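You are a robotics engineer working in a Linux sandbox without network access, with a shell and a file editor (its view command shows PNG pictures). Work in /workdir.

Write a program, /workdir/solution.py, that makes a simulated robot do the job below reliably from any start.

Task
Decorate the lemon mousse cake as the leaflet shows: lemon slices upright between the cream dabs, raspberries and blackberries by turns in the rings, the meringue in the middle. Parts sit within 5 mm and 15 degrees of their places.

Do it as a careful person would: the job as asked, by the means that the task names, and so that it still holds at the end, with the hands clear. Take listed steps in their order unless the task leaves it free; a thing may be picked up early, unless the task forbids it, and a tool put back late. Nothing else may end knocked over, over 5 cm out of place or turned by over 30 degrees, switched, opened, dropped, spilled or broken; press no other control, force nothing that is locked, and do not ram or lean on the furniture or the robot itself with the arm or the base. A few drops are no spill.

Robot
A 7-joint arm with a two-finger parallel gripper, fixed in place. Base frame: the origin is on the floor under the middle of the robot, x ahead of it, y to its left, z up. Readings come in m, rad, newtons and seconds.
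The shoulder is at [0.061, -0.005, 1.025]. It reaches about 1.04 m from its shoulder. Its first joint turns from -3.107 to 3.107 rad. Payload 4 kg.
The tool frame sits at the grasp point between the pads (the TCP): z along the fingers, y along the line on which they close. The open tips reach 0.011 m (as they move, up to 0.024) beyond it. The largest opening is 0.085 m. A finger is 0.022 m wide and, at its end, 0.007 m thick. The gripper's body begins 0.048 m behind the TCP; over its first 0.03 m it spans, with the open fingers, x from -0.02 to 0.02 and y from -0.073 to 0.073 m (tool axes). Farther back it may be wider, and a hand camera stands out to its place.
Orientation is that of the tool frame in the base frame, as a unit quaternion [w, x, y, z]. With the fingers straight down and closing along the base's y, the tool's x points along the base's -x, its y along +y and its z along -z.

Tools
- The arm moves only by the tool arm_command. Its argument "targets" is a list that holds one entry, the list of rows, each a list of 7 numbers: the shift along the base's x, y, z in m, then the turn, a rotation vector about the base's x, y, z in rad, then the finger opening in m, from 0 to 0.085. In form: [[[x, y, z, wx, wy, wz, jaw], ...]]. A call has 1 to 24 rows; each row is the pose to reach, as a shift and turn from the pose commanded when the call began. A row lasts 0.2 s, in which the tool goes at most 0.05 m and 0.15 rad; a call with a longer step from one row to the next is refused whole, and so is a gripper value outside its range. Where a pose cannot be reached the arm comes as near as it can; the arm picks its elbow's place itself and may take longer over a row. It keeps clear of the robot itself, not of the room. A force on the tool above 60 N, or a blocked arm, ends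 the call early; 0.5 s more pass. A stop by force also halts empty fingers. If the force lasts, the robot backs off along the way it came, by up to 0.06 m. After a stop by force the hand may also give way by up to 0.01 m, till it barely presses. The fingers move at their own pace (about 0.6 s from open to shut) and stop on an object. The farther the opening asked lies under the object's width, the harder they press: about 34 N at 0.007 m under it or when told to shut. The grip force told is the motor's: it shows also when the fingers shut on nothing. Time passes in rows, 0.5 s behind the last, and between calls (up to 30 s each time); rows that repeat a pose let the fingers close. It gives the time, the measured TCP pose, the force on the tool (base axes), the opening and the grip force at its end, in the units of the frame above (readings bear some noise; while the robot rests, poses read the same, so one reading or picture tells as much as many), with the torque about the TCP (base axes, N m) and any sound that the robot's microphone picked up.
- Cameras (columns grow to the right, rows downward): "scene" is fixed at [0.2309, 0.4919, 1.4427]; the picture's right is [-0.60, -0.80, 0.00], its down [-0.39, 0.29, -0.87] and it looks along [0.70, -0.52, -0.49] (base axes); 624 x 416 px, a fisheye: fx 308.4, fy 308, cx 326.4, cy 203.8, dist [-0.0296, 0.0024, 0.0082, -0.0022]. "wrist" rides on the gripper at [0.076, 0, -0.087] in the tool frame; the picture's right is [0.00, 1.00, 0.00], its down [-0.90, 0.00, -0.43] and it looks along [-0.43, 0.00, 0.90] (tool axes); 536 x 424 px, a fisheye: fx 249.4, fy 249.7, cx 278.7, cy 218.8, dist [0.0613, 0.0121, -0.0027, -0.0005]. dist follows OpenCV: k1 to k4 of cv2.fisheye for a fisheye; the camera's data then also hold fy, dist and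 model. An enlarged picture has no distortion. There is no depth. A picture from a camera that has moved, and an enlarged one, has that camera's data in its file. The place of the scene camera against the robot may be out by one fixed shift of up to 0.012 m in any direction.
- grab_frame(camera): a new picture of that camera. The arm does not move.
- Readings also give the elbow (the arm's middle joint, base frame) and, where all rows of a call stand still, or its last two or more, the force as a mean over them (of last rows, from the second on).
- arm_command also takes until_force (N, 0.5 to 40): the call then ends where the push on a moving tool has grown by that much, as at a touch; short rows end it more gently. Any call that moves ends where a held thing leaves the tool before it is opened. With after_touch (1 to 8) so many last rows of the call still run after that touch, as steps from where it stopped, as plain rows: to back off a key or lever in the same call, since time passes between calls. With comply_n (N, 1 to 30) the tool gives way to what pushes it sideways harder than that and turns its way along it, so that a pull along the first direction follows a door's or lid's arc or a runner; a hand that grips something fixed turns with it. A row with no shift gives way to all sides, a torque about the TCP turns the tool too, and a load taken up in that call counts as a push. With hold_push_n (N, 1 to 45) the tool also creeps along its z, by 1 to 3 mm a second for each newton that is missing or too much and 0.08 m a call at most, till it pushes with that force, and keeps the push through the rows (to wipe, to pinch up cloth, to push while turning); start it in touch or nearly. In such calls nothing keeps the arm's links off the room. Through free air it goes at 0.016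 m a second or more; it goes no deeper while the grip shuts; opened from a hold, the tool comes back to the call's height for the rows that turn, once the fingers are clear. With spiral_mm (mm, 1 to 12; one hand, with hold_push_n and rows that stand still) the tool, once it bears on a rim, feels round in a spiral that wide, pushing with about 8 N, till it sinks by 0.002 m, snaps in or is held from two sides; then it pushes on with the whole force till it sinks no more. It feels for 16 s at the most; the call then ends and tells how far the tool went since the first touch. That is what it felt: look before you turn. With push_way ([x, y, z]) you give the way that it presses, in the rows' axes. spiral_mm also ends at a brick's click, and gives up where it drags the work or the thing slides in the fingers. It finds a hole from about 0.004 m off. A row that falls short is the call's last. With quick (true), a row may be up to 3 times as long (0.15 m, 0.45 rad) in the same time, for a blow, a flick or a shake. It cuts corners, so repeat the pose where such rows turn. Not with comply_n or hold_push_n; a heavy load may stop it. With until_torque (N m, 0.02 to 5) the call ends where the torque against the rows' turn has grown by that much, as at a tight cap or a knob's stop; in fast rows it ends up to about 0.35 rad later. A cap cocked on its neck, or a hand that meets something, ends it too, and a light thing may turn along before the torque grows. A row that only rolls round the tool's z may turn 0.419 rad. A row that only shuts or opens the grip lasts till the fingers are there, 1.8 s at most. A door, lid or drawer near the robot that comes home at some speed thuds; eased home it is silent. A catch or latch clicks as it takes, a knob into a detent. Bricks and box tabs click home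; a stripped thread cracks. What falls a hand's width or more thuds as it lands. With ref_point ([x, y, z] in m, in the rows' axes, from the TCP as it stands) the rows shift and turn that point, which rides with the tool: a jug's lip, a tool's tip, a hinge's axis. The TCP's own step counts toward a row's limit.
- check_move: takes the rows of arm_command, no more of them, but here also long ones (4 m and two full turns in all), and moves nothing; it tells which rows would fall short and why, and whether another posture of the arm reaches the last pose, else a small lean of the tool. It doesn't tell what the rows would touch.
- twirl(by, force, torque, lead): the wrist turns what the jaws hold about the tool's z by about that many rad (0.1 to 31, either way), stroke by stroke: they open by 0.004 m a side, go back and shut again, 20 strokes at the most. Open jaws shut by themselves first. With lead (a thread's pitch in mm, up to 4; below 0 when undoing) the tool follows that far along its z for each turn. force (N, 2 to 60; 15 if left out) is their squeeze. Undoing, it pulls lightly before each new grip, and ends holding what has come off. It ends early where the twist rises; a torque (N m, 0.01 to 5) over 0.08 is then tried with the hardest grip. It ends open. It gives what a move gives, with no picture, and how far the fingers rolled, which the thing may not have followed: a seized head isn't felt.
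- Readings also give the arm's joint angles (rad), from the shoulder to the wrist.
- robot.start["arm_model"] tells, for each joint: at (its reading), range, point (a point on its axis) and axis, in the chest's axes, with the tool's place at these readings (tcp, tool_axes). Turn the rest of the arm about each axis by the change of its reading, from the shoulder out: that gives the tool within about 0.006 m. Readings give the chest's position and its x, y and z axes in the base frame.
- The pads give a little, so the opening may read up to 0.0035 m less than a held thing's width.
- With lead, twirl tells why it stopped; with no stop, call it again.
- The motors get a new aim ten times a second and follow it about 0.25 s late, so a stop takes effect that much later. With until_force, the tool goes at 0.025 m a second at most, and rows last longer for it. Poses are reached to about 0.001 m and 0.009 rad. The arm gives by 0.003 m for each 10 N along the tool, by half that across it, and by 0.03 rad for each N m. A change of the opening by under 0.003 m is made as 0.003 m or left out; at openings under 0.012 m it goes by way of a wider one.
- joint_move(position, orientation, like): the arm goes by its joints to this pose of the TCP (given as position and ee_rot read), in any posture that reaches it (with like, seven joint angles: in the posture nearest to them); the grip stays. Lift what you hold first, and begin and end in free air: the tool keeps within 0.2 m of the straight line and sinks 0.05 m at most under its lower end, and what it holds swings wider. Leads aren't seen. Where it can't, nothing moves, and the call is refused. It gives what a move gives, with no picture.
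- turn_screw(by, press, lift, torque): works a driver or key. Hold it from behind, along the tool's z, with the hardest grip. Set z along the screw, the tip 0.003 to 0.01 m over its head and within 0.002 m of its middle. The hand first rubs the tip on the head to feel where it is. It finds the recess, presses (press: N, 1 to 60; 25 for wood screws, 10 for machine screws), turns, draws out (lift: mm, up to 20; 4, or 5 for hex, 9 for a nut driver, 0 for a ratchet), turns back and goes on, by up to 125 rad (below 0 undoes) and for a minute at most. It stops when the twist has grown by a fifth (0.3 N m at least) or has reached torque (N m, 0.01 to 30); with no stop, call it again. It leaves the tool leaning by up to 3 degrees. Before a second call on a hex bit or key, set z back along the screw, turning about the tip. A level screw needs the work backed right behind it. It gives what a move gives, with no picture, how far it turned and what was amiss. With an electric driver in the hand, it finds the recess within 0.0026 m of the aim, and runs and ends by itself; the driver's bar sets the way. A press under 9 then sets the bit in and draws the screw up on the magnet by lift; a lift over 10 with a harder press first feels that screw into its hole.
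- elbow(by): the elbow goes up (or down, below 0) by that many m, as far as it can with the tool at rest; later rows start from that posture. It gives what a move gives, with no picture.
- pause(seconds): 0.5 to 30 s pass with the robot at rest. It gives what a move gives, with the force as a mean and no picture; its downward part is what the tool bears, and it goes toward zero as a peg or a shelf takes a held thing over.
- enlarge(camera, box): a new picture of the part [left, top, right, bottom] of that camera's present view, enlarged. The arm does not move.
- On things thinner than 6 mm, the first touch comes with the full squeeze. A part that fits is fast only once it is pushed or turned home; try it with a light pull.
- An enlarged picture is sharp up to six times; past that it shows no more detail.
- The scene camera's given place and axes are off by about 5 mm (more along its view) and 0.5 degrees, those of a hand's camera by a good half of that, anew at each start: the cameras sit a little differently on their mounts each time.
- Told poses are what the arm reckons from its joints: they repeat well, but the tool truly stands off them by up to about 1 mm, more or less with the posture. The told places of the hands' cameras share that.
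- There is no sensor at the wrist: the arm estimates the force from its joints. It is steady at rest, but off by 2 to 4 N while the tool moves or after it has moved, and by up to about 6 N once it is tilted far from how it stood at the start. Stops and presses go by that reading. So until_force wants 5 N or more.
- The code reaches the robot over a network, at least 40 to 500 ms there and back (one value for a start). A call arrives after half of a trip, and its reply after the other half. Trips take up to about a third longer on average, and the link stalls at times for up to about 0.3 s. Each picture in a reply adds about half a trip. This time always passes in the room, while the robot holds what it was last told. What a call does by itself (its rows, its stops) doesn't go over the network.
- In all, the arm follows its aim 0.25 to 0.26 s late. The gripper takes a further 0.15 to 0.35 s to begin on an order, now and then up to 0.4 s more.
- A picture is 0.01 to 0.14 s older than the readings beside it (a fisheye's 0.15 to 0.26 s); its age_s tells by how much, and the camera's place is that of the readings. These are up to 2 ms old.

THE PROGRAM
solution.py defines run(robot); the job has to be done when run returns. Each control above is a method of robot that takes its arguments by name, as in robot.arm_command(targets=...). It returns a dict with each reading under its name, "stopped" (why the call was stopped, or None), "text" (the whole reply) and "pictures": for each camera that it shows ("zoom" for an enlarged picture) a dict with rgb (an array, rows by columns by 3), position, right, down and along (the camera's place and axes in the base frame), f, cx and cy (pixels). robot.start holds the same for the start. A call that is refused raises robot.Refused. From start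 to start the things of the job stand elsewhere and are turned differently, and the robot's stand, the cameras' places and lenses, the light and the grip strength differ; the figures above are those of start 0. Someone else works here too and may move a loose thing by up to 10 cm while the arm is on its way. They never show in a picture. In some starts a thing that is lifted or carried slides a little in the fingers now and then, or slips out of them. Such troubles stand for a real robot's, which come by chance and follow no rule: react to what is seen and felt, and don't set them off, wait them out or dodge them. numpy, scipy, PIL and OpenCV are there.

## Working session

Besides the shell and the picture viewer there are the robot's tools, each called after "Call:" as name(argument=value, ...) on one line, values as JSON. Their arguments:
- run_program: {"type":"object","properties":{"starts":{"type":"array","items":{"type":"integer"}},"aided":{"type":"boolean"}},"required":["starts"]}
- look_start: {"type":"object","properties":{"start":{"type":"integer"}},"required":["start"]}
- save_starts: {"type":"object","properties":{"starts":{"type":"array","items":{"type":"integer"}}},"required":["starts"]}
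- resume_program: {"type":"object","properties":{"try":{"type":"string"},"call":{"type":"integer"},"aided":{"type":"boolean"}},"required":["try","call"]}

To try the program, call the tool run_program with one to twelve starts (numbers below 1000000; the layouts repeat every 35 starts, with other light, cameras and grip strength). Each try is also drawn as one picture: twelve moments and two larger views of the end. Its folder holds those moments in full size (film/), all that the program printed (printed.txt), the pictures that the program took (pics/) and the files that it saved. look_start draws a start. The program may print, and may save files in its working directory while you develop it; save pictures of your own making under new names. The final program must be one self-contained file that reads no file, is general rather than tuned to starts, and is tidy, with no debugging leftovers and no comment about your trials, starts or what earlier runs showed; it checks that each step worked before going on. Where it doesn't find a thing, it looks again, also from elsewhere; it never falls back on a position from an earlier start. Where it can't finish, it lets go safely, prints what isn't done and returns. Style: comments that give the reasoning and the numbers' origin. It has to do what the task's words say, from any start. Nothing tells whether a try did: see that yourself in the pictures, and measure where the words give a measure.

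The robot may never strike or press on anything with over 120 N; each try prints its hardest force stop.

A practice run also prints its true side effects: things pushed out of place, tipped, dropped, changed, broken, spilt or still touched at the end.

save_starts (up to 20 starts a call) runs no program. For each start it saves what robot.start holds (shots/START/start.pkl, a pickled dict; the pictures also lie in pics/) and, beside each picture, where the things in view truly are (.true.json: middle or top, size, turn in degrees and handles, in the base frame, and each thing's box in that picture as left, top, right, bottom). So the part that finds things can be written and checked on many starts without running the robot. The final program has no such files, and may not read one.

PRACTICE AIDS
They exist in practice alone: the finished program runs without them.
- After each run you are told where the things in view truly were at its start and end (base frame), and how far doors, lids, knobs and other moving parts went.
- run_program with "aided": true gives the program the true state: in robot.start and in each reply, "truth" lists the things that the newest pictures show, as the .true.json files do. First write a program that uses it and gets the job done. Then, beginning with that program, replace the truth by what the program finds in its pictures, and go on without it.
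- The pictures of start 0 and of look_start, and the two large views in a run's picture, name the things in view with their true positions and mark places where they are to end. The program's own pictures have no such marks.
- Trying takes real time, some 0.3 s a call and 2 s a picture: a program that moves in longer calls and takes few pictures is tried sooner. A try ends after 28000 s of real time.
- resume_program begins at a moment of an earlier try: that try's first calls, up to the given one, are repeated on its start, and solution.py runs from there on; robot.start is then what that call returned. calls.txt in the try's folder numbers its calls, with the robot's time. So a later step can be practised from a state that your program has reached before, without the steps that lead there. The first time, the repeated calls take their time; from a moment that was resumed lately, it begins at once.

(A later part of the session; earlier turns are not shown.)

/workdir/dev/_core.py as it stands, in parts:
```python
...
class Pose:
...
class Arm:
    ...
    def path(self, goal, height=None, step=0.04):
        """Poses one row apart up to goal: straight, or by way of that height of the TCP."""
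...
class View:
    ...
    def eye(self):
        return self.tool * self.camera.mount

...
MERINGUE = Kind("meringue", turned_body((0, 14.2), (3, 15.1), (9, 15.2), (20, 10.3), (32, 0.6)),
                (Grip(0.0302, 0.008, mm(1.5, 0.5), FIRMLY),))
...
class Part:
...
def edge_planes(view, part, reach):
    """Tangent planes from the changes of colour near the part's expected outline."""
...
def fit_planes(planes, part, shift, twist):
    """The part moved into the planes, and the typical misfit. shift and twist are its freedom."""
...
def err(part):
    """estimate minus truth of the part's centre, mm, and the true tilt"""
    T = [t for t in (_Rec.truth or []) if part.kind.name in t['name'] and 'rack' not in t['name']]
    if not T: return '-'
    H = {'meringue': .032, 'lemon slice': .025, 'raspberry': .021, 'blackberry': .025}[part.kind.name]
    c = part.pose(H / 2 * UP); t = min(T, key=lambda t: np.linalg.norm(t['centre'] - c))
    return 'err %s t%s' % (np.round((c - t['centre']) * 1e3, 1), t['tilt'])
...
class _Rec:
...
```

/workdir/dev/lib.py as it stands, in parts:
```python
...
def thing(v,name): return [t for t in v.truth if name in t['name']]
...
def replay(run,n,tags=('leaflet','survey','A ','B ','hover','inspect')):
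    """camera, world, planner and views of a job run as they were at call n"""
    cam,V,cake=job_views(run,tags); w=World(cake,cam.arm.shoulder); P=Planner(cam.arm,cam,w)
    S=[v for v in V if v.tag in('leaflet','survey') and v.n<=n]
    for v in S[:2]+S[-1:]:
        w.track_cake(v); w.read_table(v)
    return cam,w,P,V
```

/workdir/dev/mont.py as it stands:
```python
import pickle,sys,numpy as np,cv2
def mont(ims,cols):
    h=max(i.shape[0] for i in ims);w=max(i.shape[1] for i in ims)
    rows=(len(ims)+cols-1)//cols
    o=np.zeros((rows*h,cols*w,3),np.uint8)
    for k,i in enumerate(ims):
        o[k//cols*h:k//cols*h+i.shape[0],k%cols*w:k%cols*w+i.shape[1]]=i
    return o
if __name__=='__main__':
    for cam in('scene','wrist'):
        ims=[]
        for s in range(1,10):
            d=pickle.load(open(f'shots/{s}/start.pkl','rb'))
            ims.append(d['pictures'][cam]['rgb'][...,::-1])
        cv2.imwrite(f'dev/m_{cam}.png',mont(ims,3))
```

```bash
cd /workdir/dev && cat src/70*.py
```

```text
# ------------------------------------------------------------------ the table

BOARD, RACK = (0.190, 0.110), (0.190, 0.080)
SHELF = 0.008  # the board's top and the floor of the rack's pockets, over the table
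CELL = 0.003


def disc(diameter):
    cells = int(diameter / CELL) | 1
    return cv2.getStructuringElement(cv2.MORPH_ELLIPSE, (cells, cells))


def slab(pose, size, grow=0.0):
    """The corners of a board or rack whose frame lies in the middle of its underside."""
    x, y = size[0] / 2 + grow, size[1] / 2 + grow
    return pose(np.array([[a, b, z] for z in (0, SHELF)
                          for a, b in ((x, y), (-x, y), (-x, -y), (x, -y))]))


def fit_slab(view, pose, size):
    """The board or rack moved onto the edges between white and wood that the view shows."""
    for reach in (0.008, 0.005, 0.003):
        points, normals = hull_outline(view, slab(pose, size), 0.004)
        offsets, fall = find_edges(view, -view.warm, points, normals, reach)
        pose = pose.nudged(robust_step(
            lever_rows(points, normals, pose.p), offsets, view.shows(points) * (fall > 0.1),
            0.001, np.array([0.01, 0.01, 0, 0, 0, 0.1])))
    return pose


class TablePlan:
    """A picture redrawn as a plan of the table top round the cake, its cells sorted by colour."""

    def __init__(self, view, cake):
        self.view, self.z = view, cake.p[2] - CAKE_HEIGHT
        self.middle = cake.p - CAKE_HEIGHT * UP
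        ticks = np.arange(-220, 221) * CELL
        x, y = np.meshgrid(cake.p[0] + ticks, cake.p[1] + ticks)
        self.points = np.dstack([x, y, np.full_like(x, self.z)])
        pixels = view.project(self.points + SHELF / 2 * UP)
        spokes = level(around(36))
        self.cake = self.behind(cake(np.vstack([(PLATE_RADIUS + 0.005) * spokes - 0.068 * UP,
                                                (CAKE_RADIUS + 0.003) * spokes,
                                                0.092 * spokes + 0.025 * UP])))
        seen = (view.sample(view.free, pixels) > 0.99) & ~self.cake
        warm, yellow, purple, light = (view.sample(image, pixels) for image in (
            view.warm, view.yellow, view.purple, view.log[..., 1].copy()))
        # Most of what lies round the cake is bare wood. The floor is wood too, but far darker.
        bare = seen & (gap(self.points, cake.p) < 0.4) & (warm > 0.2)
        if not bare.any():
            raise Trouble("the table is not in view")
        plain = seen & (light > np.median(light[bare]) - 0.6) & (purple < 0.1)
        self.white = plain & (warm < 0.35 * np.median(warm[bare]))
        self.yellow = seen & (yellow > 0.45)
        self.wood = plain & ~self.white & ~self.yellow

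    def cells(self, points):
        return np.int32(np.round((points - self.points[0, 0])[..., :2] / CELL))

    def behind(self, points):
        """The cells that a convex body covers in the picture."""
        mask = np.zeros(self.points.shape[:2], np.uint8)
        shadow = self.view.on_level(self.view.project(points), self.z + SHELF / 2)
        return cv2.fillConvexPoly(mask, cv2.convexHull(self.cells(shadow)), 1) > 0

    def find_slab(self, size):
        """A rectangle of this size that is white within and wood without, on all four sides."""
        signed = np.float32(self.white) - self.wood
        middle = (len(signed) // 2,) * 2
        best, pose = 0.3, None
        for yaw in around(72)[:36]:
            spin = cv2.getRotationMatrix2D(middle, np.degrees(yaw), 1)
            turned = cv2.warpAffine(signed, spin, signed.shape)
            sides = []
            for axis, across, along in ((1, *size), (0, *size[::-1])):
                window = (3, int(along / CELL))
                band = cv2.blur(turned, window if axis else window[::-1])
                for sign in (1, -1):
                    inner, outer = (sign * round(across / 2 / CELL + k) for k in (-2.5, 2.5))
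                    sides.append((np.roll(band, inner, axis) - np.roll(band, outer, axis)) / 2)
            _, score, _, cell = cv2.minMaxLoc(np.min(sides, 0) + 0.1 * (np.mean(sides, 0) - 1))
            if score > best:
                cell = cv2.invertAffineTransform(spin) @ [*cell, 1]
                best, pose = score, Pose(self.points[0, 0] + [*cell * CELL, 0], turn(yaw * UP))
        return pose and fit_slab(self.view, pose, size)

    def find_leaflet(self, taken, shoulder):
        """The foot of a big white sheet with yellow pictures: its middle, with y to the back."""
        sheet = cv2.morphologyEx(np.uint8((self.white | self.yellow) & ~taken), cv2.MORPH_CLOSE,
                                 disc(0.015))
        sheet = cv2.morphologyEx(np.uint8(ndimage.binary_fill_holes(sheet)), cv2.MORPH_OPEN, disc(0.02))
        count, labels = cv2.connectedComponents(sheet)
        white, yellow = (np.bincount(labels[mask], minlength=count) * CELL ** 2
                         for mask in (self.white, self.yellow))
        prints = np.minimum(white / 4, yellow)[1:]
        if count < 2 or prints.max() < 0.002:
            return None
        outline = cv2.findContours(np.uint8(labels == 1 + prints.argmax()), cv2.RETR_EXTERNAL,
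                                   cv2.CHAIN_APPROX_NONE)[0][0]
        u, v = cv2.approxPolyDP(outline, 0.015 / CELL, True)[:, 0].T
        corners = self.points[v, u]
        # The foot is 0.42 m long and faces the robot; other white things may adjoin the sheet.
        sides = [(a, b) for a, b in zip(corners, np.roll(corners, 1, 0))
                 if 0.3 < gap(a, b) < 0.46 and abs(unit(b - a) @ unit(a + b - 2 * shoulder)) < 0.5]
        return cheapest((gap((a + b) / 2, self.middle), Pose((a + b) / 2, turn(
            heading((b - a) * np.cross(b - a, a - shoulder)[2]) * UP))) for a, b in sides)[1]

    def open_top(self, taken):
        """The cells where parts may lie: the wood and all that it surrounds, such as the board."""
        top = cv2.morphologyEx(np.uint8(self.wood | taken), cv2.MORPH_OPEN, disc(0.02))
        labels = cv2.connectedComponents(top)[1]
        top = np.uint8(labels == labels[len(labels) // 2, len(labels) // 2])
        return ndimage.binary_fill_holes(cv2.morphologyEx(top, cv2.MORPH_CLOSE, disc(0.05)))


class World:
    """What is known of the things on the table."""

    def __init__(self, cake, shoulder):
        self.cake, self.shoulder = cake, shoulder
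        self.board = self.rack = self.leaflet = None
        self.loose = []   # the parts seen from above that are not yet placed
        self.strays = []  # the parts found on the cake that are not at a place
        self.placed = []  # the places that are filled, as parts in the cake's frame
        self.spots = np.zeros((0, 3))  # bare table to set a part down on

    @property
    def table(self):
        return self.cake.p[2] - CAKE_HEIGHT

    @property
    def decoration(self):
        return [place.moved(self.cake) for place in self.placed]

    def floor(self, points):
        return np.where(gap(points, self.cake.p) < CAKE_RADIUS - 0.004, self.cake.p[2], self.table)

    def on_cake(self, part):
        return part.middle[2] > self.cake.p[2]

    def is_placed(self, part):
        return any(part.kind is other.kind and apart(part, other) < 0.012
                   for other in self.decoration)

    def forget(self, part):
        """Takes the part, and rougher guesses at it, off the lists."""
        for parts in (self.loose, self.strays):
            parts[:] = [other for other in parts
                        if other.kind is not part.kind or apart(part, other) > 0.016]

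    def track_cake(self, view):
        """Follows the cake in this view; tells whether it was seen."""
        cake = fit_cake(view, self.cake)
        if cake is None or gap(cake.p, self.cake.p) > 0.003:
            found = find_cake(view)
            if found is None or abs(found.p[2] - self.cake.p[2]) > 0.01:
                return False
            # The cake looks the same every 60 degrees: take it to have turned the least.
            yaw = wrap(6 * (heading(found.R[:, 0]) - heading(self.cake.R[:, 0]))) / 6
            cake = Pose(np.r_[found.p[:2], self.cake.p[2]], turn(yaw * UP) @ self.cake.R)
        self.cake = cake
        return True

    def read_table(self, view):
        """Takes the board, the rack, the leaflet, the loose parts and bare spots from a view."""
        plan = TablePlan(view, self.cake)
        self.board = plan.find_slab(BOARD) or self.board
        self.rack = plan.find_slab(RACK) or self.rack
        taken = plan.cake.copy()
        for pose, size in ((self.board, BOARD), (self.rack, RACK)):
            if pose:
                taken |= plan.behind(slab(pose, size, 0.006))
        self.leaflet = plan.find_leaflet(taken, self.shoulder) or self.leaflet
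        top = plan.open_top(taken)
        if self.leaflet:  # the parts in its pictures are not to be had
            x, y, _ = self.leaflet.inverse()(plan.points).T.swapaxes(1, 2)
            top &= (y < 0) | (np.abs(x) > 0.21 + y)
        bare = cv2.erode(np.uint8(plan.wood & top & ~taken), disc(0.08))[::7, ::7]
        self.spots = plan.points[::7, ::7][bare > 0]

        self.loose = []
        # From straight above, a standing slice shows little more than 6 mm by 6 mm of colour.
        for kind, least, most in ((MERINGUE, 0.015, 0.045), (SLICE, 0.006, 0.07),
                                  (RASPBERRY, 0.008, 0.045), (BLACKBERRY, 0.008, 0.045)):
            mask = colour_mask(view, kind)
            if kind is MERINGUE:  # it has the colour of the wood
                mask = mask & self.board_top(view)
            for patch in blobs(view, mask, plan.middle, 0, least / 2):
                part = self.guess(view, patch, kind)
                u, v = np.clip(plan.cells(view.on_level(patch.mean(0), plan.z)), 0, len(top) - 1)
                if (top[v, u] and least < np.sqrt(len(patch)) / view.scale(part.middle) < most
                        and not (kind is SLICE and plan.cake[v, u]) and not self.is_placed(part)):
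                    self.loose.append(part)

    def guess(self, view, patch, kind):
        """A rough pose for the part that a patch shows: upright, along the patch's length."""
        points = view.on_level(patch, self.cake.p[2] + 0.012)
        if gap(points.mean(0), self.cake.p) > CAKE_RADIUS:
            points = view.on_level(patch, self.table + SHELF / 2 + kind.middle[2])
        length = np.linalg.eigh(np.cov(points.T))[1][:, 2]
        return Part(kind, Pose(points.mean(0) - kind.middle, turn(heading(length) * UP)))

    def changes(self, before, after, kind):
        """Guesses at a part wherever two views from about the same place differ."""
        if np.linalg.norm(before.eye.p - after.eye.p) > 0.01:
            return []
        v, u = np.indices(after.free.shape)
        pixels = before.project(after.on_level(np.dstack([u, v]), self.table + CAKE_HEIGHT / 2))
        old = before.sample(before.log, pixels)
        new = after.log - np.median((after.log - old)[after.free > 0], 0)
        # The views match to a pixel, and their grain stays under 0.08.
        near = np.ones((3, 3))
        change = np.maximum(new - cv2.dilate(old, near), cv2.erode(old, near) - new).max(2)
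        mask = (change > 0.1) & (before.sample(before.free, pixels) > 0.99)
        return [self.guess(after, patch, kind)
                for patch in blobs(after, mask, self.cake.p, 0.012, 0.007)]

    def board_top(self, view):
        """The pixels that show the board's top, less a rim of 3 mm."""
        mask = np.zeros(view.free.shape, np.uint8)
        if self.board:
            corners = slab(self.board, BOARD, -0.003)[4:]
            rim = np.linspace(corners, np.roll(corners, 1, 0), 8)[::-1].swapaxes(0, 1)
            cv2.fillPoly(mask, [np.int32(view.project(rim.reshape(-1, 3)).round())], 1)
        return mask > 0

    def blocks(self, near):
        """All that the hand must miss near a point, as upright blocks with rounded corners.

        A row holds x, y, heading, half length, half width, rounding and the top's height.
        """
        cake, table = self.cake, self.table
        rows = [(*cake.p[:2], 0, 0, 0, CAKE_RADIUS, cake.p[2]),
                (*cake.p[:2], 0, 0, 0, PLATE_RADIUS, table + 0.014)]
        for middle, radius in RINGS:
            rows.append((*cake(middle)[:2], 0, 0, 0, radius + CREAM_RADIUS, cake.p[2] + 0.006))
        for way in around(6) + heading(cake.R[:, 0]):  # two rows of dabs, 19 mm apart
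            rows.append((*(cake.p + SLOT_ORBIT * level(way))[:2], way, 0.012, 0.010, 0.005,
                         cake.p[2] + DAB_HEIGHT))
        for pose, size in ((self.board, BOARD), (self.rack, RACK)):
            if pose:
                rows.append((*pose.p[:2], heading(pose.R[:, 0]), size[0] / 2, size[1] / 2, 0,
                             table + SHELF))
        for x in (np.arange(6) - 2.5) * 0.031 if self.rack else ():  # its pockets, 13 by 58 mm
            rows.append((*self.rack(x * level(0.0))[:2], heading(self.rack.R[:, 0]), 0.006, 0.028,
                         0.002, table + 2 * SHELF))
        # The leaflet, 0.42 m wide, leans back by 1 in 2 up to 0.27 m: here a flight of steps.
        for front in np.arange(0, 0.13, 0.02) if self.leaflet else ():
            rows.append((*self.leaflet(np.array([0, (front + 0.2) / 2, 0]))[:2],
                         heading(self.leaflet.R[:, 0]), 0.23, (0.2 - front) / 2, 0.003,
                         table + 2 * front + 0.04))
        for part in self.loose + self.strays + self.decoration:
            top, middle = part.points[:, 2].max(), part.middle
            if part.kind is SLICE:
                (x, y), size, angle = cv2.minAreaRect(np.float32(part.points[:, :2]))
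                rows.append((x, y, np.radians(angle), size[0] / 2, size[1] / 2, 0, top))
            else:
                rows.append((*middle[:2], 0, 0, 0, gap(part.points, middle).max(), top))
        rows = np.array(rows)
        return rows[gap(rows[:, :2], near[:2]) - np.hypot(rows[:, 3], rows[:, 4]) - rows[:, 5] < 0.3]

    def clearance(self, points, blocks):
        """The least distance from the points to the blocks and the table, up to 30 mm."""
        least = min(points[:, 2].min() - self.table, 0.03)
        for x, y, way, length, width, rounding, top in blocks:
            low = points[points[:, 2] < top + least]
            if len(low):
                dx, dy = low[:, 0] - x, low[:, 1] - y
                u = np.abs(dx * np.cos(way) + dy * np.sin(way)) - length
                v = np.abs(dy * np.cos(way) - dx * np.sin(way)) - width
                out = np.hypot(np.maximum(u, 0), np.maximum(v, 0)) - rounding
                over = low[:, 2] - top
                least = min(least, np.min(np.hypot(np.maximum(out, 0), np.maximum(over, 0))
                                          + np.minimum(np.maximum(out, over), 0)))
        return least

    def stood(self, part):
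        """The part upright on the table, a shelf or the cake, or None if it is far from that.

        Two views tell a height to 2 mm and a berry's lean to 0.09 rad; the tops are 8 mm apart.
        """
        foot = part.middle - part.kind.middle
        rise = min(np.array([self.table, self.table + SHELF, self.cake.p[2]]) - foot[2], key=abs)
        if abs(rise) < (0.006 if self.on_cake(part) else 0.004) and part.tilt < 0.2:
            return Part(part.kind, Pose(foot + rise * UP, turn(heading(part.pose.R[:, 0]) * UP)))
        return None

    def slices(self, views, centre, radius, expected=()):
        """The slices round a point, from the lines on their faces."""
        found = find_slices(views, centre, radius, self.floor, expected)
        for k, part in enumerate(found):
            if part.tilt < 0.12 and (stood := self.stood(part)):
                found[k], _ = fit_face(views, stood, (0.003, 0.003, 0), (0, 0, 0.1))
            say('slice', found[k].pose.p, 'tilt', round(np.degrees(part.tilt)), found[k].upright, err(found[k]))  #DBG
        return found

    def locate(self, guess, views):
        """The pose of the round part near this guess, from its outlines in two views."""
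        kind, part = guess.kind, guess
        if kind is MERINGUE:  # only its edges tell it from wood and glare
            for reach, twist in ((0.008, 0), (0.006, 0.2), (0.003, 0.2), (0.002, 0.2)):
                planes = np.vstack([edge_planes(view, part, reach) for view in views])
                part, misfit = (search_planes(planes, kind) if twist
                                else fit_planes(planes, part, [0.01] * 3, [0] * 3))
        else:
            planes = np.vstack([patch_planes(view, guess) for view in views])
            part, misfit = search_planes(planes, kind)
        if stood := self.stood(part):
            part, misfit = fit_planes(planes, stood, [0.01, 0.01, 0], [0, 0, 0])
        say('locate', kind.name, part.pose.p, 'tilt', round(np.degrees(part.tilt)), 'misfit', misfit * 1e3, len(planes), err(part))  #DBG
        if len(planes) < 30 or misfit > 0.0012:
            raise Trouble(f"what lies there has not the shape of a {kind.name}")
        # Of its like turns, take the one with a level x.
        return Part(kind, Pose(part.pose.p, tilted(part.tilt, heading(part.axis) + np.pi / 2)))
```

```bash
cd /workdir/dev && cat src/80*.py src/90*.py
```

```text
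# ------------------------------------------------------------------ planning

HOVER = 0.04    # the last stretch down to a part or a place, and the first one up from it
DROPS = (0.0015, 0.0025, 0.0035)  # heights to let go from: the arm's own errors reach 1 mm


def backed_off(hand, by):
    """The hand raised in the plane of its pads, so that they slide off a part without a push."""
    closing = hand.R[:, 1]
    return hand.shifted(by * unit(UP - closing[2] * closing))


def spins(kind):
    """The turns about its own axis after which a part is the same to hand and eye."""
    return [Pose(np.zeros(3), turn(way * UP)) for way in around(2 if kind is SLICE else 24)]


def grips(kind):
    """The ways to hold a kind of part, as (cost, the part in the tool frame), cheapest first."""
    tip, options = tip_depth(kind.holds[0]), []
    for pitch in np.radians(np.arange(-126, 127, 6)):
        R = tool_axes(0.0, pitch).T
        for rank, bite in enumerate(kind.bites):
            for along in (0, 0.003, -0.003):
                pose = Pose([along, 0, tip - bite] - kind.waist * R[:, 2], R)
                options.append((0.5 * abs(pitch) + 0.08 * rank ** 2 + 40 * abs(along), Part(kind, pose)))
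    return sorted(options, key=lambda option: option[0])


class Planner:
    """Chooses poses of the hand that the arm reaches with ease and that keep clear of things."""

    def __init__(self, arm, camera, world):
        self.arm, self.camera, self.world = arm, camera, world

    def room(self, hand, opening, blocks):
        return self.world.clearance(hand(hand_points(round(opening, 3))), blocks)

    def viewpoint(self, target, eyes, swings=(0, 0.5, -0.5, 1, -1), back=0.2):
        """A pose with the camera at one of the eyes, which are (cost, point) pairs.

        The target should show about back rad from the tool's axis, towards the fingers: these
        come into the picture at 0.58 rad, and its far border is at -0.43 rad.
        """
        blocks, options = self.world.blocks(target), []
        for cost, eye in eyes:
            sight = target + np.outer(np.linspace(0.055, 0.2, 20), unit(eye - target))
            if self.world.clearance(sight, blocks) < 0.005:
                continue
            for swing in swings:
                for pitch in np.arange(-0.2, 0.7, 0.1):
                    R = tool_axes(heading(eye - self.arm.shoulder) + swing, pitch)
                    x, y, z = (target - eye) @ R
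                    hand = Pose(eye - R @ self.camera.mount.p, R)
                    if -0.2 < np.arctan2(-x, z) < 0.48 and abs(np.arctan2(y, z)) < 0.6:
                        options.append((cost + self.arm.strain(hand) + 0.1 * abs(swing)
                                        + 0.4 * abs(np.arctan2(-x, z) - back)
                                        + 0.4 * abs(np.arctan2(y, z)), hand))
        for cost, hand in sorted(options, key=lambda option: option[0]):
            if cost < np.inf and self.room(hand, self.arm.opening, blocks) > 0.025:
                return hand
        raise Trouble("there is no place to look from")

    def route(self, goal, held=None):
        """The lowest path to goal that keeps 15 mm from all things, or what its ends keep."""
        points = hand_points(round(self.arm.opening, 3))
        if held:
            points = np.vstack([points, held.points])

        def room(hand):
            return self.world.clearance(hand(points), self.world.blocks(hand.p))

        wanted = min(0.015, room(self.arm.aim) - 0.001, room(goal) - 0.001)
        for height in np.arange(min(self.arm.aim.p[2], goal.p[2]), self.world.table + 0.4, 0.02):
            for way in (None, height):
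                if all(room(hand) > wanted for hand in self.arm.path(goal, way, step=0.015)):
                    return self.arm.path(goal, way, step=0.03 if held else 0.04)
        raise Trouble("there is no clear way")

    def best_hand(self, options, opening, blocks, bound=np.inf):
        """Of (cost, hand) pairs for taking or letting go, the best one below bound."""
        rated = []
        for cost, hand in options:
            # A hand that leans over 60 degrees, or 25 sideways, lies on the table with its bulk.
            if cost < bound and hand.R[2, 2] < -0.5 and abs(hand.R[2, 1]) < 0.42:
                rated.append((cost + abs(hand.R[2, 1]) + self.arm.strain(hand), hand))
        best = bound, None
        for cost, hand in sorted(rated, key=lambda option: option[0]):
            if cost >= best[0]:
                break
            # The tips touch a table 0.9 mm later than the model has it, so this leaves 1.4 mm.
            below = self.room(hand, opening, blocks)
            if below > 0.0005 and self.arm.strain(backed_off(hand, HOVER)) < np.inf:
                beside = min(self.room(backed_off(hand, by), opening, blocks)
                             for by in (0.006, HOVER))
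                if beside > 0.0015:
                    cost += 50 * max(0, 0.003 - below) + 100 * max(0, 0.006 - beside)
                    best = cheapest([best, (cost, hand)])
        return best if best[1] else (np.inf, None)

    def set_down(self, held, goals, blocks, bound=np.inf):
        """The best hand for letting the held part go at one of the (cost, pose) goals."""
        return self.best_hand(
            [(cost + 60 * (drop - DROPS[0]), goal.shifted(drop * UP) * held.pose.inverse())
             for cost, goal in goals for drop in DROPS], held.kind.free, blocks, bound)

    def onto_cake(self, held, place, bound=np.inf):
        goal = self.world.cake * place.pose
        return self.set_down(held, [(0, goal * spin) for spin in spins(held.kind)],
                             self.world.blocks(goal.p), bound)

    def onto_table(self, held, near, bound=np.inf):
        """Stands the held part on bare table, or else lays it where it can be stood up next.

        A berry rights itself from up to 40 degrees (its foot's radius over its middle's height).
        """
        shoulder, spots = self.arm.shoulder, self.world.spots
        spots = spots[np.abs(gap(spots, shoulder) - 0.52) < 0.13]
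        chosen = []
        for spot in sorted(spots, key=lambda spot: gap(spot, near)):
            if len(chosen) < 4 and all(gap(spot, other) > 0.07 for other in chosen):
                chosen.append(spot)
        # Tipping it about the closing line this way brings the hand nearer to the plumb line.
        side = -np.sign(held.axis[0]) * held.pose.R[1]
        leans = ((0, 0), (0.15, 0.2), (0.4, 0.4), (3, np.pi / 2))
        best = bound, None
        for spot in chosen:
            goals = []
            for cost, lean in leans if held.kind in (RASPBERRY, BLACKBERRY) else leans[:1]:
                tipped = turn(lean * side)
                foot = spot - (held.kind.body @ tipped.T)[:, 2].min() * UP
                for way in around(12):
                    goal = Pose(foot, turn(way * UP) @ tipped)
                    # One that lies square to the arm's line can be stood up by a turn sideways.
                    askew = abs(goal.R[:, 2] @ unit(spot - shoulder)) * (lean > 1)
                    goals.append((cost + gap(spot, near) + 2 * askew, goal))
            best = cheapest([best, self.set_down(held, goals, self.world.blocks(spot), best[0])])
        return best if best[1] else (np.inf, None)

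    def grasp(self, part, place):
        """The hand at the part, and whether the part can go straight from there to its place."""
        blocks = self.world.blocks(part.middle, but=part)
        best = np.inf, None
        # By way of the table the part can be taken anew, but that is a second chance to drop it.
        for direct, detour in ((True, 0), (False, 0.25))[not part.upright:]:
            for cost, held in grips(part.kind):
                take, hand = self.best_hand(
                    [(detour + cost, part.pose * spin * held.pose.inverse())
                     for spin in spins(part.kind)], part.kind.wide, blocks, best[0])
                if hand:
                    leave, _ = (self.onto_cake(held, place, best[0] - take) if direct
                                else self.onto_table(held, part.middle, best[0] - take))
                    best = cheapest([best, (take + leave, (hand, direct))])
        if best[1] is None:
            raise Trouble(f"the {part.kind.name} cannot be got at")
        say('grasp', best[1][1], 'cost', best[0], 'held', (best[1][0].inverse() * part.pose).p * 1e3, 'lean', np.degrees(angle_between(best[1][0].R[:, 2], -UP)))  #DBG
        return best[1]


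# ------------------------------------------------------------------ the job

def places():
    """The parts as they are to stand, in the cake's frame and in the order of the leaflet."""
    rings = [Pose(middle, np.eye(3)) for middle, _ in RINGS]
    return ([Part(MERINGUE, rings[0])]
            + [Part(SLICE, Pose(SLOT_ORBIT * level(way), turn(way * UP))) for way in around(6)]
            + [Part(RASPBERRY, ring) for ring in rings[1::2]]
            + [Part(BLACKBERRY, ring) for ring in rings[2::2]])


class Job:
    def __init__(self, robot):
        self.arm = Arm(robot)
        self.camera = Camera(robot, self.arm)
        self.world = self.planner = None
        self.places = places()
        self.held = None   # the part in the fingers, in the tool frame
        self.failed = []   # where attempts at a part have come to nothing

    def travel(self, goal, opening=None):
        if opening is not None and not self.held:
            self.arm.opening = opening
        self.arm.follow(self.planner.route(goal, self.held))

    def look_from(self, target, eyes, **options):
        self.travel(self.planner.viewpoint(target, eyes, **options))

    def inward(self, point):
        return level(heading(self.arm.shoulder - point))

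    def find_cake(self):
        """Looks round from above, beginning ahead and to the left, where the scene camera is."""
        self.arm.untangle()
        height = self.arm.shoulder[2] + 0.08
        for way in (0.6, 0.2, 1.0, -0.2, 1.4):
            goal = Pose(0.5 * level(way) + height * UP, tool_axes(way, 0.3))
            self.arm.follow(self.arm.path(goal, height), OPEN)
            cake = find_cake(self.camera.frame())
            if cake is not None:
                return cake
        raise Trouble("the cake is nowhere to be seen")

    def get_bearings(self):
        """Finds the cake and measures the camera's mount on it."""
        self.world = World(self.find_cake(), self.arm.shoulder)
        self.planner = Planner(self.arm, self.camera, self.world)
        middle, views = self.world.cake.p, []
        for swing in (1.4, -1.4):
            aside = 0.03 * level(heading(-self.inward(middle)) + swing)
            self.look_from(middle, [(0, middle + aside + 0.24 * UP)], swings=[swing], back=0.4)
            _Rec.tag = 'cake'  #DBG
            views.append(self.camera.zoom(middle, 0.13))
        _Rec.tag = 'tips'  #DBG
        fingers = self.camera.zoom(self.arm.pose(np.array([0.005, 0, 0.005])), 0.06)
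        first, second = (find_cake(view) for view in views)
        # The told mount puts the two up to 15 mm apart; more means that the cake has been moved.
        if first is None or second is None or gap(first.p, second.p) > 0.02:
            raise Trouble("the cake is not where it was")
        cake = calibrate(self.camera, first, views, fingers)
        checks = [fit_cake(view, cake) for view in views]
        if any(check is None or gap(check.p, cake.p) > 0.001 for check in checks):
            raise Trouble("the camera's mount could not be measured")
        # The ring nearest to the robot gets a raspberry, as the front one does on the leaflet.
        sixths = round((heading(self.inward(cake.p)) - heading(cake.R[:, 0])) / (np.pi / 3) - 0.5)
        self.world.cake = Pose(cake.p, turn(sixths * np.pi / 3 * UP) @ cake.R)
        say('cake', cake.p, 'mount', (self.camera.mount.p - self.camera.told_mount.p) * 1e3, 'white', self.camera.white)  #DBG
        self.look_from(cake.p, [(0, cake.p + 0.36 * UP)], back=0.45)
        _Rec.tag = 'leaflet'  #DBG
        self.world.read_table(self.camera.frame())

    def survey(self, kind=None):
        """Maps the table from above the cake; if no part of this kind shows, from elsewhere."""
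        world = self.world
        for aside, height in ((0, 0.40), (0.2, 0.32), (-0.2, 0.32)):
            inward = self.inward(world.cake.p)
            over = world.cake.p + aside * np.cross(UP, inward)
            self.look_from(over, [(10 * by, over + by * inward + height * UP)
                                  for by in (0.06, 0.12, 0.18)], back=0.08)
            _Rec.tag = 'survey'  #DBG
            view = self.camera.frame()
            if world.track_cake(view):
                world.loose, world.spots = world.read_table(view)
                say('survey', world.cake.p, [sum(p.kind is k for p in world.loose) for k in (MERINGUE, SLICE, RASPBERRY, BLACKBERRY)], 'board', bool(world.board), 'rack', bool(world.rack), 'leaflet', bool(world.leaflet))  #DBG
                if kind is None or any(part.kind is kind for part in world.loose):
                    return
        raise Trouble(f"no {kind.name if kind else 'cake'} is to be seen")

    def examine(self, guess):
        """Measures a part, and what lies next to it, in two close views 0.11 m apart."""
        world, middle = self.world, guess.middle
        inward = self.inward(middle)
        self.look_from(middle, [(3 * by, middle + by * inward + 0.26 * UP)
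                                for by in (0.02, 0.06, 0.10, 0.14)])
        _Rec.tag = 'A ' + guess.kind.name  #DBG
        views = [self.camera.zoom(middle, 0.075)]
        # Seen at 45 degrees to its plane, a slice shows its arc and stays clear of the next one.
        x, y, _ = guess.pose.R.T * (guess.kind is SLICE)
        self.look_from(middle, [(-0.2 * way @ inward - 2 * abs((way @ x) * (way @ y)),
                                 views[0].eye.p + 0.11 * way) for way in level(around(12))])
        _Rec.tag = 'B ' + guess.kind.name  #DBG
        views.append(self.camera.zoom(middle, 0.075))
        part = world.locate(guess, views)
        for k, other in enumerate(world.loose):
            if other is guess:
                world.loose[k] = part
            elif gap(other.middle, middle) < 0.055:
                with suppress(Trouble):
                    world.loose[k] = world.locate(other, views)
        return part

    def close_on(self, kind):
        """Closes the fingers just so far that the part is felt.

        The fingers stop up to 1 mm off the opening asked, and a berry bursts if they are asked
        to go 1 mm further than it lets them. So each try begins clear of the part.
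        """
        for opening in kind.holds:
            if self.arm.opening != kind.near:
                self.arm.jaws(kind.near)
            self.arm.jaws(opening)
            felt = [self.arm.squeeze, *self.arm.squeezes(3)]
            say('close', opening, self.arm.width, felt)  #DBG
            if np.mean(felt) > 0.5:
                return
        raise Trouble(f"the fingers found no {kind.name}")

    def pick(self, part, hand):
        """Takes the part with this pose of the hand and lifts it."""
        arm, kind = self.arm, part.kind
        self.travel(backed_off(hand, HOVER), kind.wide)
        _Rec.tag = 'hover ' + kind.name  #DBG
        view = self.camera.zoom(part.middle, 0.05)
        planes = edge_planes(view, part, 0.004) if kind is MERINGUE else patch_planes(view, part)
        off = np.abs(plane_offsets(planes, part)[1])
        say('hover', len(planes), np.median(off) * 1e3 if len(off) else None, err(part))  #DBG
        if len(planes) < 6 or np.median(off) > 0.002:
            raise Trouble(f"the {kind.name} has been moved")
        seen = part
        for reach in (0.003, 0.0015) if part.upright else ():
            seen, _ = fit_planes(upper(edge_planes(view, seen, reach), kind), seen,
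                                 [0.002, 0.002, 0], [0, 0, 0])
        hand = hand.shifted(seen.pose.p - part.pose.p)
        arm.move(hand, step=0.015)
        self.close_on(kind)
        held = seen.moved(arm.pose.inverse())
        # Closing has brought the part into the middle between the pads.
        self.held = Part(kind, held.pose.shifted([0, -held.middle[1], 0]))
        say('closed', err(self.held.moved(arm.pose)))  #DBG
        self.world.loose = [p for p in self.world.loose if gap(p.middle, part.middle) > 0.008]
        arm.move(backed_off(hand, HOVER), step=0.015)
        self.check_hold()
        say('lifted', err(self.held.moved(arm.pose)))  #DBG

    def check_hold(self):
        if not self.arm.feels_something():
            raise Trouble(f"the {self.held.kind.name} is no longer in the fingers")

    def let_go(self, hand):
        """Lowers the held part to where it touches, or at most to this pose, and lets it go.

        It may have slid down in the fingers. The arm's push grows by 3 N for each mm, its
        reading wanders by 1 N, and the cake dents from 7 N: so 1 mm steps, and a stop at 2.5 N.
        """
        arm, pushes = self.arm, []
        for height in np.arange(9, -1, -1) * 0.001:
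            arm.move(backed_off(hand, height), step=0.015)
            pushes.append(arm.push)
            if arm.push - np.median(pushes) > 2.5:
                break
        say('pushes', np.array(pushes), err(self.held.moved(arm.pose)))  #DBG
        arm.jaws(self.held.kind.free)
        self.held = None
        arm.move(backed_off(hand, HOVER), step=0.015)

    def put(self, place):
        """Brings the held part to its place, with a fresh look at the cake twice on the way."""
        world, arm = self.world, self.arm
        _, hand = self.planner.onto_cake(self.held, place)
        if hand is None:
            return self.put_aside()
        goal = world.cake.inverse() * hand * self.held.pose
        say('put', goal.p * 1e3, 'heading', np.degrees(wrap(heading(hand.R[:, 0]) - heading(hand.p))))  #DBG
        self.travel(backed_off(hand, HOVER))
        for height in (0.012, 0):
            before = world.cake
            _Rec.tag = 'over%d ' % (height * 1e3) + place.kind.name  #DBG
            if not world.track_cake(self.camera.frame()) or gap(world.cake.p, before.p) > 0.005:
                raise Trouble("the cake has been moved")
            self.check_hold()
            say('over', (world.cake.p - before.p) * 1e3, fit_cake.quality, err(self.held.moved(arm.pose)))  #DBG
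            hand = world.cake * goal * self.held.pose.inverse()
            if height:
                arm.move(backed_off(hand, height), step=0.015)
        self.let_go(hand)
        world.placed[place] = place

    def put_aside(self):
        """Sets the held part down on bare table."""
        _, hand = self.planner.onto_table(self.held, self.arm.pose.p)
        if hand is None:
            raise Trouble("there is no room on the table")
        part = self.held.moved(hand)
        say('aside', part.pose.p, 'tilt', np.degrees(part.tilt))  #DBG
        self.travel(backed_off(hand, HOVER))
        self.let_go(hand)
        self.world.loose.append(part)

    def inspect(self):
        cake = self.world.cake
        self.arm.opening = OPEN
        ways = level(around(6) + heading(cake.R[:, 0]))
        for _ in range(2):
            self.look_from(cake.p, [(0, cake.p + 0.13 * way + 0.21 * UP) for way in ways],
                           swings=np.arange(-2.4, 2.5, 0.3), back=0.4)
            _Rec.tag = 'inspect'  #DBG
            view = self.camera.zoom(cake.p, 0.11)
            self.world.track_cake(view)
            ways = ways[np.abs(ways @ level(heading(view.eye.p - cake.p))) < 0.8]
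        say('inspect', [err(p.moved(self.world.cake)) for p in list(self.world.placed)[-1:]])  #DBG

    def step(self, place):
        """One attempt to bring a part nearer to its place."""
        world = self.world
        if self.held:
            self.survey()
        else:
            self.survey(place.kind)
            guess = min((part for part in world.loose if part.kind is place.kind), key=lambda part: (
                sum(gap(part.middle, spot) < 0.02 for spot in self.failed),
                gap(part.middle, self.arm.shoulder)))
            self.failed.append(guess.middle)
            part = self.examine(guess)
            hand, direct = self.planner.grasp(part, place)
            self.pick(part, hand)
            self.failed.pop()
            if not direct:
                return self.put_aside()
        self.put(place)
        self.inspect()

    def back_away(self, kind):
        """Frees the fingers from whatever they were at, unless they hold a part."""
        arm, world = self.arm, self.world
        if not self.held and arm.opening < kind.free:
            arm.jaws(kind.free)
        if self.planner.room(arm.pose, arm.opening, world.blocks(arm.pose.p)) < 0.02:
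            arm.move(backed_off(arm.aim, HOVER), step=0.015)
        arm.untangle()

    def run(self):
        for attempt in range(3):
            with suppress(Trouble):
                self.get_bearings()
                break
        for place in self.places:
            for attempt in range(6):
                if place in self.world.placed:
                    break
                say('---', place.kind.name, self.places.index(place), attempt)  #DBG
                try:
                    self.back_away(place.kind)
                    self.step(place)
                except Trouble as trouble:
                    say('TROUBLE', trouble, 'at', self.arm.pose.p, _Rec.tag)  #DBG
                    if self.held and not self.arm.feels_something():
                        self.held = None
                        self.camera.frame(); say('LOST', [(t['centre'], t['tilt']) for t in _Rec.truth if place.kind.name in t['name'] and 'rack' not in t['name']], self.arm.pose.p)  #DBG
        self.survey()
        report(self)  #DBG


def run(robot):
    Job(robot).run()
```

```bash
cd /workdir/dev && cat lib.py t_mer.py x_drop.py score.py; ls; ls ../
```

```text
import glob, pickle, os, sys
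import numpy as np, cv2
_src=''.join(open(f).read() for f in sorted(glob.glob('/workdir/dev/src/*.py')))
_h=open('/workdir/dev/harness.py').read(); open('/workdir/dev/_core.py','w').write(_src+_h[:_h.index('_main = run')])
sys.path.insert(0,'/workdir/dev')
from _core import *
import _core
from mont import mont
np.set_printoptions(precision=4,suppress=True,linewidth=170)
class Fake:
    Refused=Exception
def load(run,tag=None):
    L=pickle.load(open(f'/workdir/runs/{run}/log.pkl','rb'))
    r=Fake(); r.start=L[0]['reply']; arm=Arm(r); cam=Camera(r,arm); V=[]
    files=iter(sorted((f for f in glob.glob(f'/workdir/runs/{run}/pics/*.png') if not os.path.basename(f).startswith('000')),key=lambda f:int(os.path.basename(f).split('_')[0])))
    for e in L[1:]:
        rep=e['reply']
        if 'grip_width' in rep: arm.read(rep)
        for k,p in (rep.get('pictures') or {}).items():
            f=next(files,None)
            if f is None or tag and not e['tag'].startswith(tag): continue
            p=dict(p); p['rgb']=cv2.imread(f)[...,::-1]
            v=cam.view(p); v.tag=e['tag']; v.truth=rep.get('truth'); v.n=e['n']; v.run=run; v.file=f; v.armpose=arm.pose; V.append(v)
    return cam,V
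def bgr(v): return np.ascontiguousarray(v.rgb[...,::-1]).astype(np.uint8)
def show(ims,cols,f=1.0,out='/workdir/dev/a.png'):
    m=mont(ims,cols); cv2.imwrite(out,cv2.resize(m,None,fx=f,fy=f,interpolation=cv2.INTER_AREA))
def dots(im,px,c=(0,0,255),r=1):
    for p in np.reshape(px,(-1,2)):
        if np.all(np.abs(p)<5000): cv2.circle(im,tuple(np.int32(np.round(p*16))),r*16,c,-1,cv2.LINE_AA,4)
    return im
def thing(v,name): return [t for t in v.truth if name in t['name']]
def old(run,kind='fisheye'):
    L=pickle.load(open(f'/workdir/runs/{run}/log.pkl','rb'))
    r=Fake(); r.start=pickle.load(open('/workdir/shots/0/start.pkl','rb')); arm=Arm(r); cam=Camera(r,arm); V=[]
    for e in L:
        if (e['pic'].get('model')=='fisheye')==(kind=='fisheye'):
            v=View(e['pic'],cam,e['w']); v.truth=e['truth']; v.run=run; V.append(v)
    return cam,V
def ready(run):
    cam,V=load(run); C=[v for v in V if v.tag=='cake']; T=[v for v in V if v.tag=='tips'][1]
    cake=calibrate(cam,find_cake(V[0]),C[1:3],T)
    for v in V:
        for k in('log','yellow','warm','purple','free'): v.__dict__.pop(k,None)
    return cam,V,cake
def jet(x,a,b): return cv2.applyColorMap(np.uint8(np.clip((x-a)*255/(b-a),0,255)),cv2.COLORMAP_JET)

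def job_views(run,tags=None):
    """views of a job run, with the camera calibrated as the job did"""
    L=pickle.load(open(f'/workdir/runs/{run}/log.pkl','rb'))
    r=Fake(); r.start=L[0]['reply']; arm=Arm(r); cam=Camera(r,arm); V=[]
    files=iter(sorted((f for f in glob.glob(f'/workdir/runs/{run}/pics/*.png') if not os.path.basename(f).startswith('000')),key=lambda f:int(os.path.basename(f).split('_')[0])))
    for e in L[1:]:
        rep=e['reply']
        if 'grip_width' in rep: arm.read(rep)
        for k,p in (rep.get('pictures') or {}).items():
            f=next(files,None); keep=f and (not tags or e['tag'].startswith(tuple(tags)+('cake','tips')))
            p=dict(p); p['rgb']=cv2.imread(f)[...,::-1] if keep else np.zeros((2,2,3))
            v=cam.view(p)
            if keep: v.tag=e['tag']; v.truth=rep.get('truth'); v.n=e['n']; v.run=run; v.file=f; v.armpose=arm.pose; v.dbg=e.get('dbg'); V.append(v)
    C=[v for v in V if v.tag=='cake'][-2:]; T=[v for v in V if v.tag=='tips'][-1]
    cake=calibrate(cam,find_cake(C[0]),C,T)
    return cam,[v for v in V if v.tag not in('cake','tips')],cake
def crop(v,p,r,size=260,im=None):
    im=bgr(v) if im is None else im; u=v.project(p); k=size/2/(r*v.scale(p))
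    return cv2.warpAffine(im,np.array([[k,0,size/2-k*u[0]],[0,k,size/2-k*u[1]]]),(size,size),flags=cv2.INTER_AREA)

def replay(run,n,tags=('leaflet','survey','A ','B ','hover','inspect')):
    """camera, world, planner and views of a job run as they were at call n"""
    cam,V,cake=job_views(run,tags); w=World(cake,cam.arm.shoulder); P=Planner(cam.arm,cam,w)
    S=[v for v in V if v.tag in('leaflet','survey') and v.n<=n]
    for v in S[:2]+S[-1:]:
        w.track_cake(v); w.read_table(v)
    return cam,w,P,V
from lib import *
import _core
from multiprocessing import Pool
def one(run):
    cam,w,P,V=replay(run,20,('leaflet','survey','A mer','B mer')); out=[]
    A=[v for v in V if v.tag=='A meringue']; B=[v for v in V if v.tag=='B meringue']
    for a,b in zip(A,B):
        _core._Rec.truth=b.truth; _core._OUT.clear(); T=thing(b,'meringue')
        if not T: continue
        g=Part(MERINGUE,Pose(T[0]['centre']-MERINGUE.middle+[0.002,-0.002,-0.003],np.eye(3)))
        with suppress(Trouble): w.locate(g,[a,b])
        out.append(run+_core._OUT[-1][44:])
    return out
with Pool(2) as p:
    for r in p.imap(one,[os.path.basename(r) for r in sorted(glob.glob('/workdir/runs/01[5-8]*')) if '017_start8' not in r]): print('\n'.join(r))
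def run(robot):
    """places the meringue or drops it, then drops parts at various points of their routes and photographs them"""
    job=Job(robot); job.get_bearings(); w=job.world; arm=job.arm
    rng=np.random.default_rng(int(abs(arm.shoulder[0])*1e6)+int(w.cake.p[0]*1e3))
    for k,place in enumerate(job.places[:9]):
        try:
            job.survey(place.kind); T=[t for t in _Rec.truth if place.kind.name in t['name'] and 'rack' not in t['name'] and t['tilt']<2]
            G=[p for p in w.loose if p.kind is place.kind and (place.kind is not SLICE or gap(p.middle,w.rack.p)<0.09) and any(gap(p.middle,np.array(t['centre']))<.01 for t in T)]
            part=job.examine(min(G,key=lambda p:gap(p.middle,arm.shoulder))); hand,direct=job.planner.grasp(part,place); job.pick(part,hand)
            _,hand=job.planner.onto_cake(job.held,place); path=job.planner.route(backed_off(hand,HOVER),job.held)
            near=[i for i,q in enumerate(path) if gap(q.p,w.cake.p)<0.1]
            n=rng.choice(near) if k%2 else rng.integers(1,near[0]+1)
            rows=[[*(q.p-arm.aim.p),*rotvec(q.R@arm.aim.R.T),arm.opening if i<n-1 else arm.opening+0.012] for i,q in enumerate((path+path[-1:]*3)[:n+4][:24])]
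            r=robot.arm_command(targets=[[[float(v) for v in x] for x in rows]]); arm.read(r); arm.aim=arm.pose; arm.opening+=0.012; job.held=None
            before=[t['centre'] for t in T]
            job.survey(); T=[t for t in _Rec.truth if place.kind.name in t['name'] and 'rack' not in t['name']]
            say('DROP',place.kind.name,n,len(path),[(t['centre'],t['tilt'],round(float(gap(np.array(t['centre']),w.cake.p)),3)) for t in T if t['centre'] not in before and t['centre'] not in globals().setdefault('_seen',[])])
            new=[t for t in T if t['centre'] not in before and t['centre'] not in _seen]; _seen.extend(t['centre'] for t in T)
            job.inspect()
            for t in new[:1]:
                g=Part(place.kind,Pose(t['centre']-place.kind.middle,np.eye(3))); w.loose.append(g)
                with suppress(Trouble): job.examine(g)
        except Exception as e:
            say('TROUBLE',repr(e)); job.held=None
            with suppress(Trouble): job.back_away(place.kind)
    job.survey()
"""score.py PREFIX : judges aided runs by the truth in their logs"""
import sys,glob,pickle,re,numpy as np
def judge(T):
    cake=[t for t in T if 'mousse cake' in t['name']]
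    if not cake: return 'no cake in truth'
    c=np.array(cake[0]['centre']); yaw=np.radians(cake[0]['yaw']); out=[]; ok=True; par={}
    for name,z in(('meringue',.834),('lemon slice',.8305),('raspberry',.8285),('blackberry',.8305)):
        P=[t for t in T if name in t['name'] and 'rack' not in t['name']]; e=[]; used=set()
        for t in P:
            d=np.array(t['centre'])-c; a=np.arctan2(d[1],d[0])-yaw
            off=0 if name=='lemon slice' else np.pi/6; k=round((a-off)/(np.pi/3)); w=yaw+off+k*np.pi/3
            r={'meringue':0,'lemon slice':.067}.get(name,.076); g=np.r_[c[:2]+r*np.array([np.cos(w),np.sin(w)]),z]
            m=np.linalg.norm(t['centre']-g)*1e3; tw=abs((t['yaw']-np.degrees(w)+90)%180-90) if name=='lemon slice' else 0
            e.append('%.1f'%m+('/t%d'%t['tilt'] if t.get('tilt') else '')+('/y%d'%tw if tw>3 else '')); used.add(k%6); par.setdefault(name,set()).add(k%2)
            ok&=m<5 and t.get('tilt',0)<15 and tw<15
        ok&=len(used)=={'meringue':1,'lemon slice':6}.get(name,3); out.append(name[0]+' '+' '.join(e))
    ok&=len(par.get('raspberry',()))==1 and len(par.get('blackberry',()))==1 and par['raspberry']!=par['blackberry']
    return ('OK  ' if ok else 'FAIL')+' '+' | '.join(out)
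if __name__=='__main__':
  for r in sorted(sum([glob.glob(f'/workdir/runs/{p}*') for p in sys.argv[1:]],[])):
    L=pickle.load(open(r+'/log.pkl','rb')); T=[e['reply']['truth'] for e in L if e['reply'].get('truth')]
    print(r[14:],judge(T[-1]) if T else '')
    for l in open(r+'/out.txt'):
        if 'TROUBLE' in l or 'Error' in l or 'NOT' in l: print('     ',l.strip()[:110])
_core.py
a.png
b.png
base.py
berries.pkl
build.sh
collect.py
harness.py
lib.py
m.py
m_scene.png
m_wrist.png
mont.py
mounts.pkl
qbase.py
score.py
slides.py
src
src_018
t1.py
t2.py
t_cake.py
t_cmd.py
t_f.py
t_f2.py
t_face.py
t_find.py
t_h.py
t_insp.py
t_leaf.py
t_m.py
t_mer.py
t_p.py
t_plan.py
t_prof.py
t_s.py
t_t.py
t_tip.py
t_x.py
tab.py
x_drop.py
x_touch.py
dev
pics
runs
shots
solution.py
start0
```

```bash
cd /workdir/dev && cat > t_mer2.py <<'EOF'
from lib import *
import _core
from multiprocessing import Pool
def one(run):
    cam,w,P,V=replay(run,20,('leaflet','survey','A mer','B mer')); out=[]
    A=[v for v in V if v.tag=='A meringue']; B=[v for v in V if v.tag=='B meringue']
    for a,b in zip(A,B):
        _core._Rec.truth=b.truth; T=thing(b,'meringue')
        if not T: continue
        for sh in ([0.002,-0.002,-0.003],[-0.004,0.002,0.002]):
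            part=Part(MERINGUE,Pose(T[0]['centre']-MERINGUE.middle+sh,np.eye(3)))
            for reach in (0.008,0.004,0.002):
                planes=np.vstack([edge_planes(v,part,reach) for v in (a,b)]); part,mis=fit_planes(planes,part,[0.01]*3,[0]*3)
            planes=np.vstack([edge_planes(v,part,0.004) for v in (a,b)]); _,mis4=fit_planes(planes,part,[0.01]*3,[0]*3)
            out.append('%s z %.1f mis %.2f %.2f n %d %s'%(run,(part.pose.p[2]-w.table)*1e3,mis*1e3,mis4*1e3,len(planes),err(part)))
    return out
with Pool(2) as p:
    for r in p.imap(one,[os.path.basename(r) for r in sorted(glob.glob('/workdir/runs/01[6-8]*')) if '017_start8' not in r]): print('\n'.join(r))
EOF
python t_mer2.py
```

```text
016_start10 z 8.8 mis 0.65 0.67 n 99 err [ 0.4 -0.7  2. ] t0
016_start10 z 8.9 mis 0.65 0.67 n 99 err [ 0.4 -0.7  2.1] t0
016_start17 z 8.5 mis 0.62 0.62 n 97 err [0.5 0.2 0.8] t0
016_start17 z 8.5 mis 0.62 0.62 n 97 err [0.5 0.2 0.8] t0
016_start2 z 6.9 mis 0.63 0.63 n 97 err [-0.6 -0.8 -0.8] t0
016_start2 z 6.9 mis 0.63 0.63 n 97 err [-0.6 -0.8 -0.7] t0
016_start2 z 9.2 mis 0.62 0.62 n 101 err [-0.2 -0.   1.5] t0
016_start2 z 9.2 mis 0.62 0.62 n 101 err [-0.2 -0.   1.5] t0
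016_start2 z 10.1 mis 0.60 0.61 n 101 err [-0.9 -0.7  2.5] t0
016_start2 z 10.1 mis 0.60 0.61 n 101 err [-0.9 -0.7  2.5] t0
016_start25 z 8.1 mis 0.63 0.64 n 98 err [-1.   0.6  0.9] t0
016_start25 z 8.1 mis 0.63 0.64 n 98 err [-1.   0.6  0.9] t0
016_start4 z 7.4 mis 0.66 0.68 n 97 err [-0.4  0.5 -0. ] t0
016_start4 z 7.4 mis 0.66 0.68 n 97 err [-0.4  0.5 -0. ] t0
016_start9 z 9.3 mis 0.62 0.62 n 97 err [-0.   1.1  2.1] t0
016_start9 z 9.3 mis 0.62 0.62 n 97 err [-0.   1.1  2.1] t0
017_start11 z 9.8 mis 0.57 0.57 n 100 err [0.2 0.2 2.7] t0
017_start11 z 9.8 mis 0.57 0.57 n 100 err [0.2 0.2 2.7] t0
017_start11 z 9.0 mis 0.62 0.62 n 100 err [ 0.1 -0.5  1.9] t0
017_start11 z 9.0 mis 0.62 0.62 n 100 err [ 0.1 -0.5  2. ] t0
017_start5 z 9.9 mis 0.63 0.63 n 99 err [-0.1  0.6  2.3] t0
017_start5 z 9.9 mis 0.63 0.63 n 99 err [-0.1  0.6  2.3] t0
017_start5 z 13.9 mis 0.70 0.81 n 96 err [-3.6 -3.1 16.4] t141
017_start5 z 13.9 mis 0.70 0.78 n 96 err [-3.6 -3.1 16.4] t141
017_start6 z 8.4 mis 0.61 0.61 n 96 err [-0.4  0.3  1. ] t0
017_start6 z 8.5 mis 0.60 0.61 n 96 err [-0.4  0.3  1. ] t0
017_start6 z 14.6 mis 0.83 0.86 n 96 err [ 0.6  5.5 12.1] t124
017_start6 z 14.6 mis 0.83 0.86 n 96 err [ 0.6  5.5 12.1] t124
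018_start10 z 7.6 mis 0.63 0.63 n 96 err [ 0.4 -0.4  0.7] t0
018_start10 z 7.6 mis 0.63 0.63 n 96 err [ 0.4 -0.4  0.7] t0
018_start12 z 9.6 mis 0.60 0.60 n 99 err [0.2 0.6 2.3] t0
018_start12 z 9.6 mis 0.60 0.60 n 99 err [0.2 0.6 2.3] t0
018_start13 z 8.4 mis 0.62 0.63 n 101 err [-3.   0.4  0.5] t0
018_start13 z 8.4 mis 0.62 0.63 n 101 err [-3.   0.4  0.5] t0
018_start14 z 8.2 mis 0.63 0.63 n 99 err [-0.   0.4  0.9] t0
018_start14 z 8.2 mis 0.63 0.63 n 99 err [-0.   0.4  0.9] t0
018_start15 z 8.6 mis 0.61 0.62 n 99 err [-0.3  0.1  1.7] t0
018_start15 z 8.6 mis 0.61 0.62 n 99 err [-0.3  0.1  1.7] t0
018_start16 z 9.6 mis 0.63 0.63 n 99 err [-0.9 -0.9  2.1] t0
018_start16 z 9.6 mis 0.63 0.63 n 99 err [-0.9 -0.9  2.1] t0
018_start18 z 9.2 mis 0.62 0.62 n 99 err [-0.8  0.1  1.6] t0
018_start18 z 9.3 mis 0.62 0.62 n 99 err [-0.8  0.1  1.6] t0
018_start19 z 8.5 mis 0.62 0.62 n 97 err [ 0.4 -0.1  1.3] t0
018_start19 z 8.5 mis 0.62 0.62 n 97 err [ 0.4 -0.1  1.3] t0
018_start25 z 8.9 mis 0.65 0.65 n 99 err [-1.   0.5  1.6] t0
018_start25 z 8.9 mis 0.65 0.65 n 99 err [-1.   0.5  1.6] t0
018_start3 z 10.6 mis 0.62 0.63 n 99 err [-0.4  0.8  3.2] t0
018_start3 z 10.6 mis 0.62 0.63 n 99 err [-0.4  0.8  3.2] t0
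018_start7 z 9.0 mis 0.63 0.63 n 100 err [-1.8 -0.4  1.4] t0
018_start7 z 9.0 mis 0.63 0.63 n 100 err [-1.8 -0.4  1.4] t0
018_start7 z 8.5 mis 0.60 0.60 n 102 err [-1.2  0.2  1. ] t0
018_start7 z 8.6 mis 0.60 0.60 n 102 err [-1.2  0.2  1. ] t0
018_start8 z 8.7 mis 0.63 0.63 n 99 err [-0.8 -0.4  1.1] t0
018_start8 z 8.6 mis 0.63 0.63 n 99 err [-0.8 -0.4  1. ] t0
```

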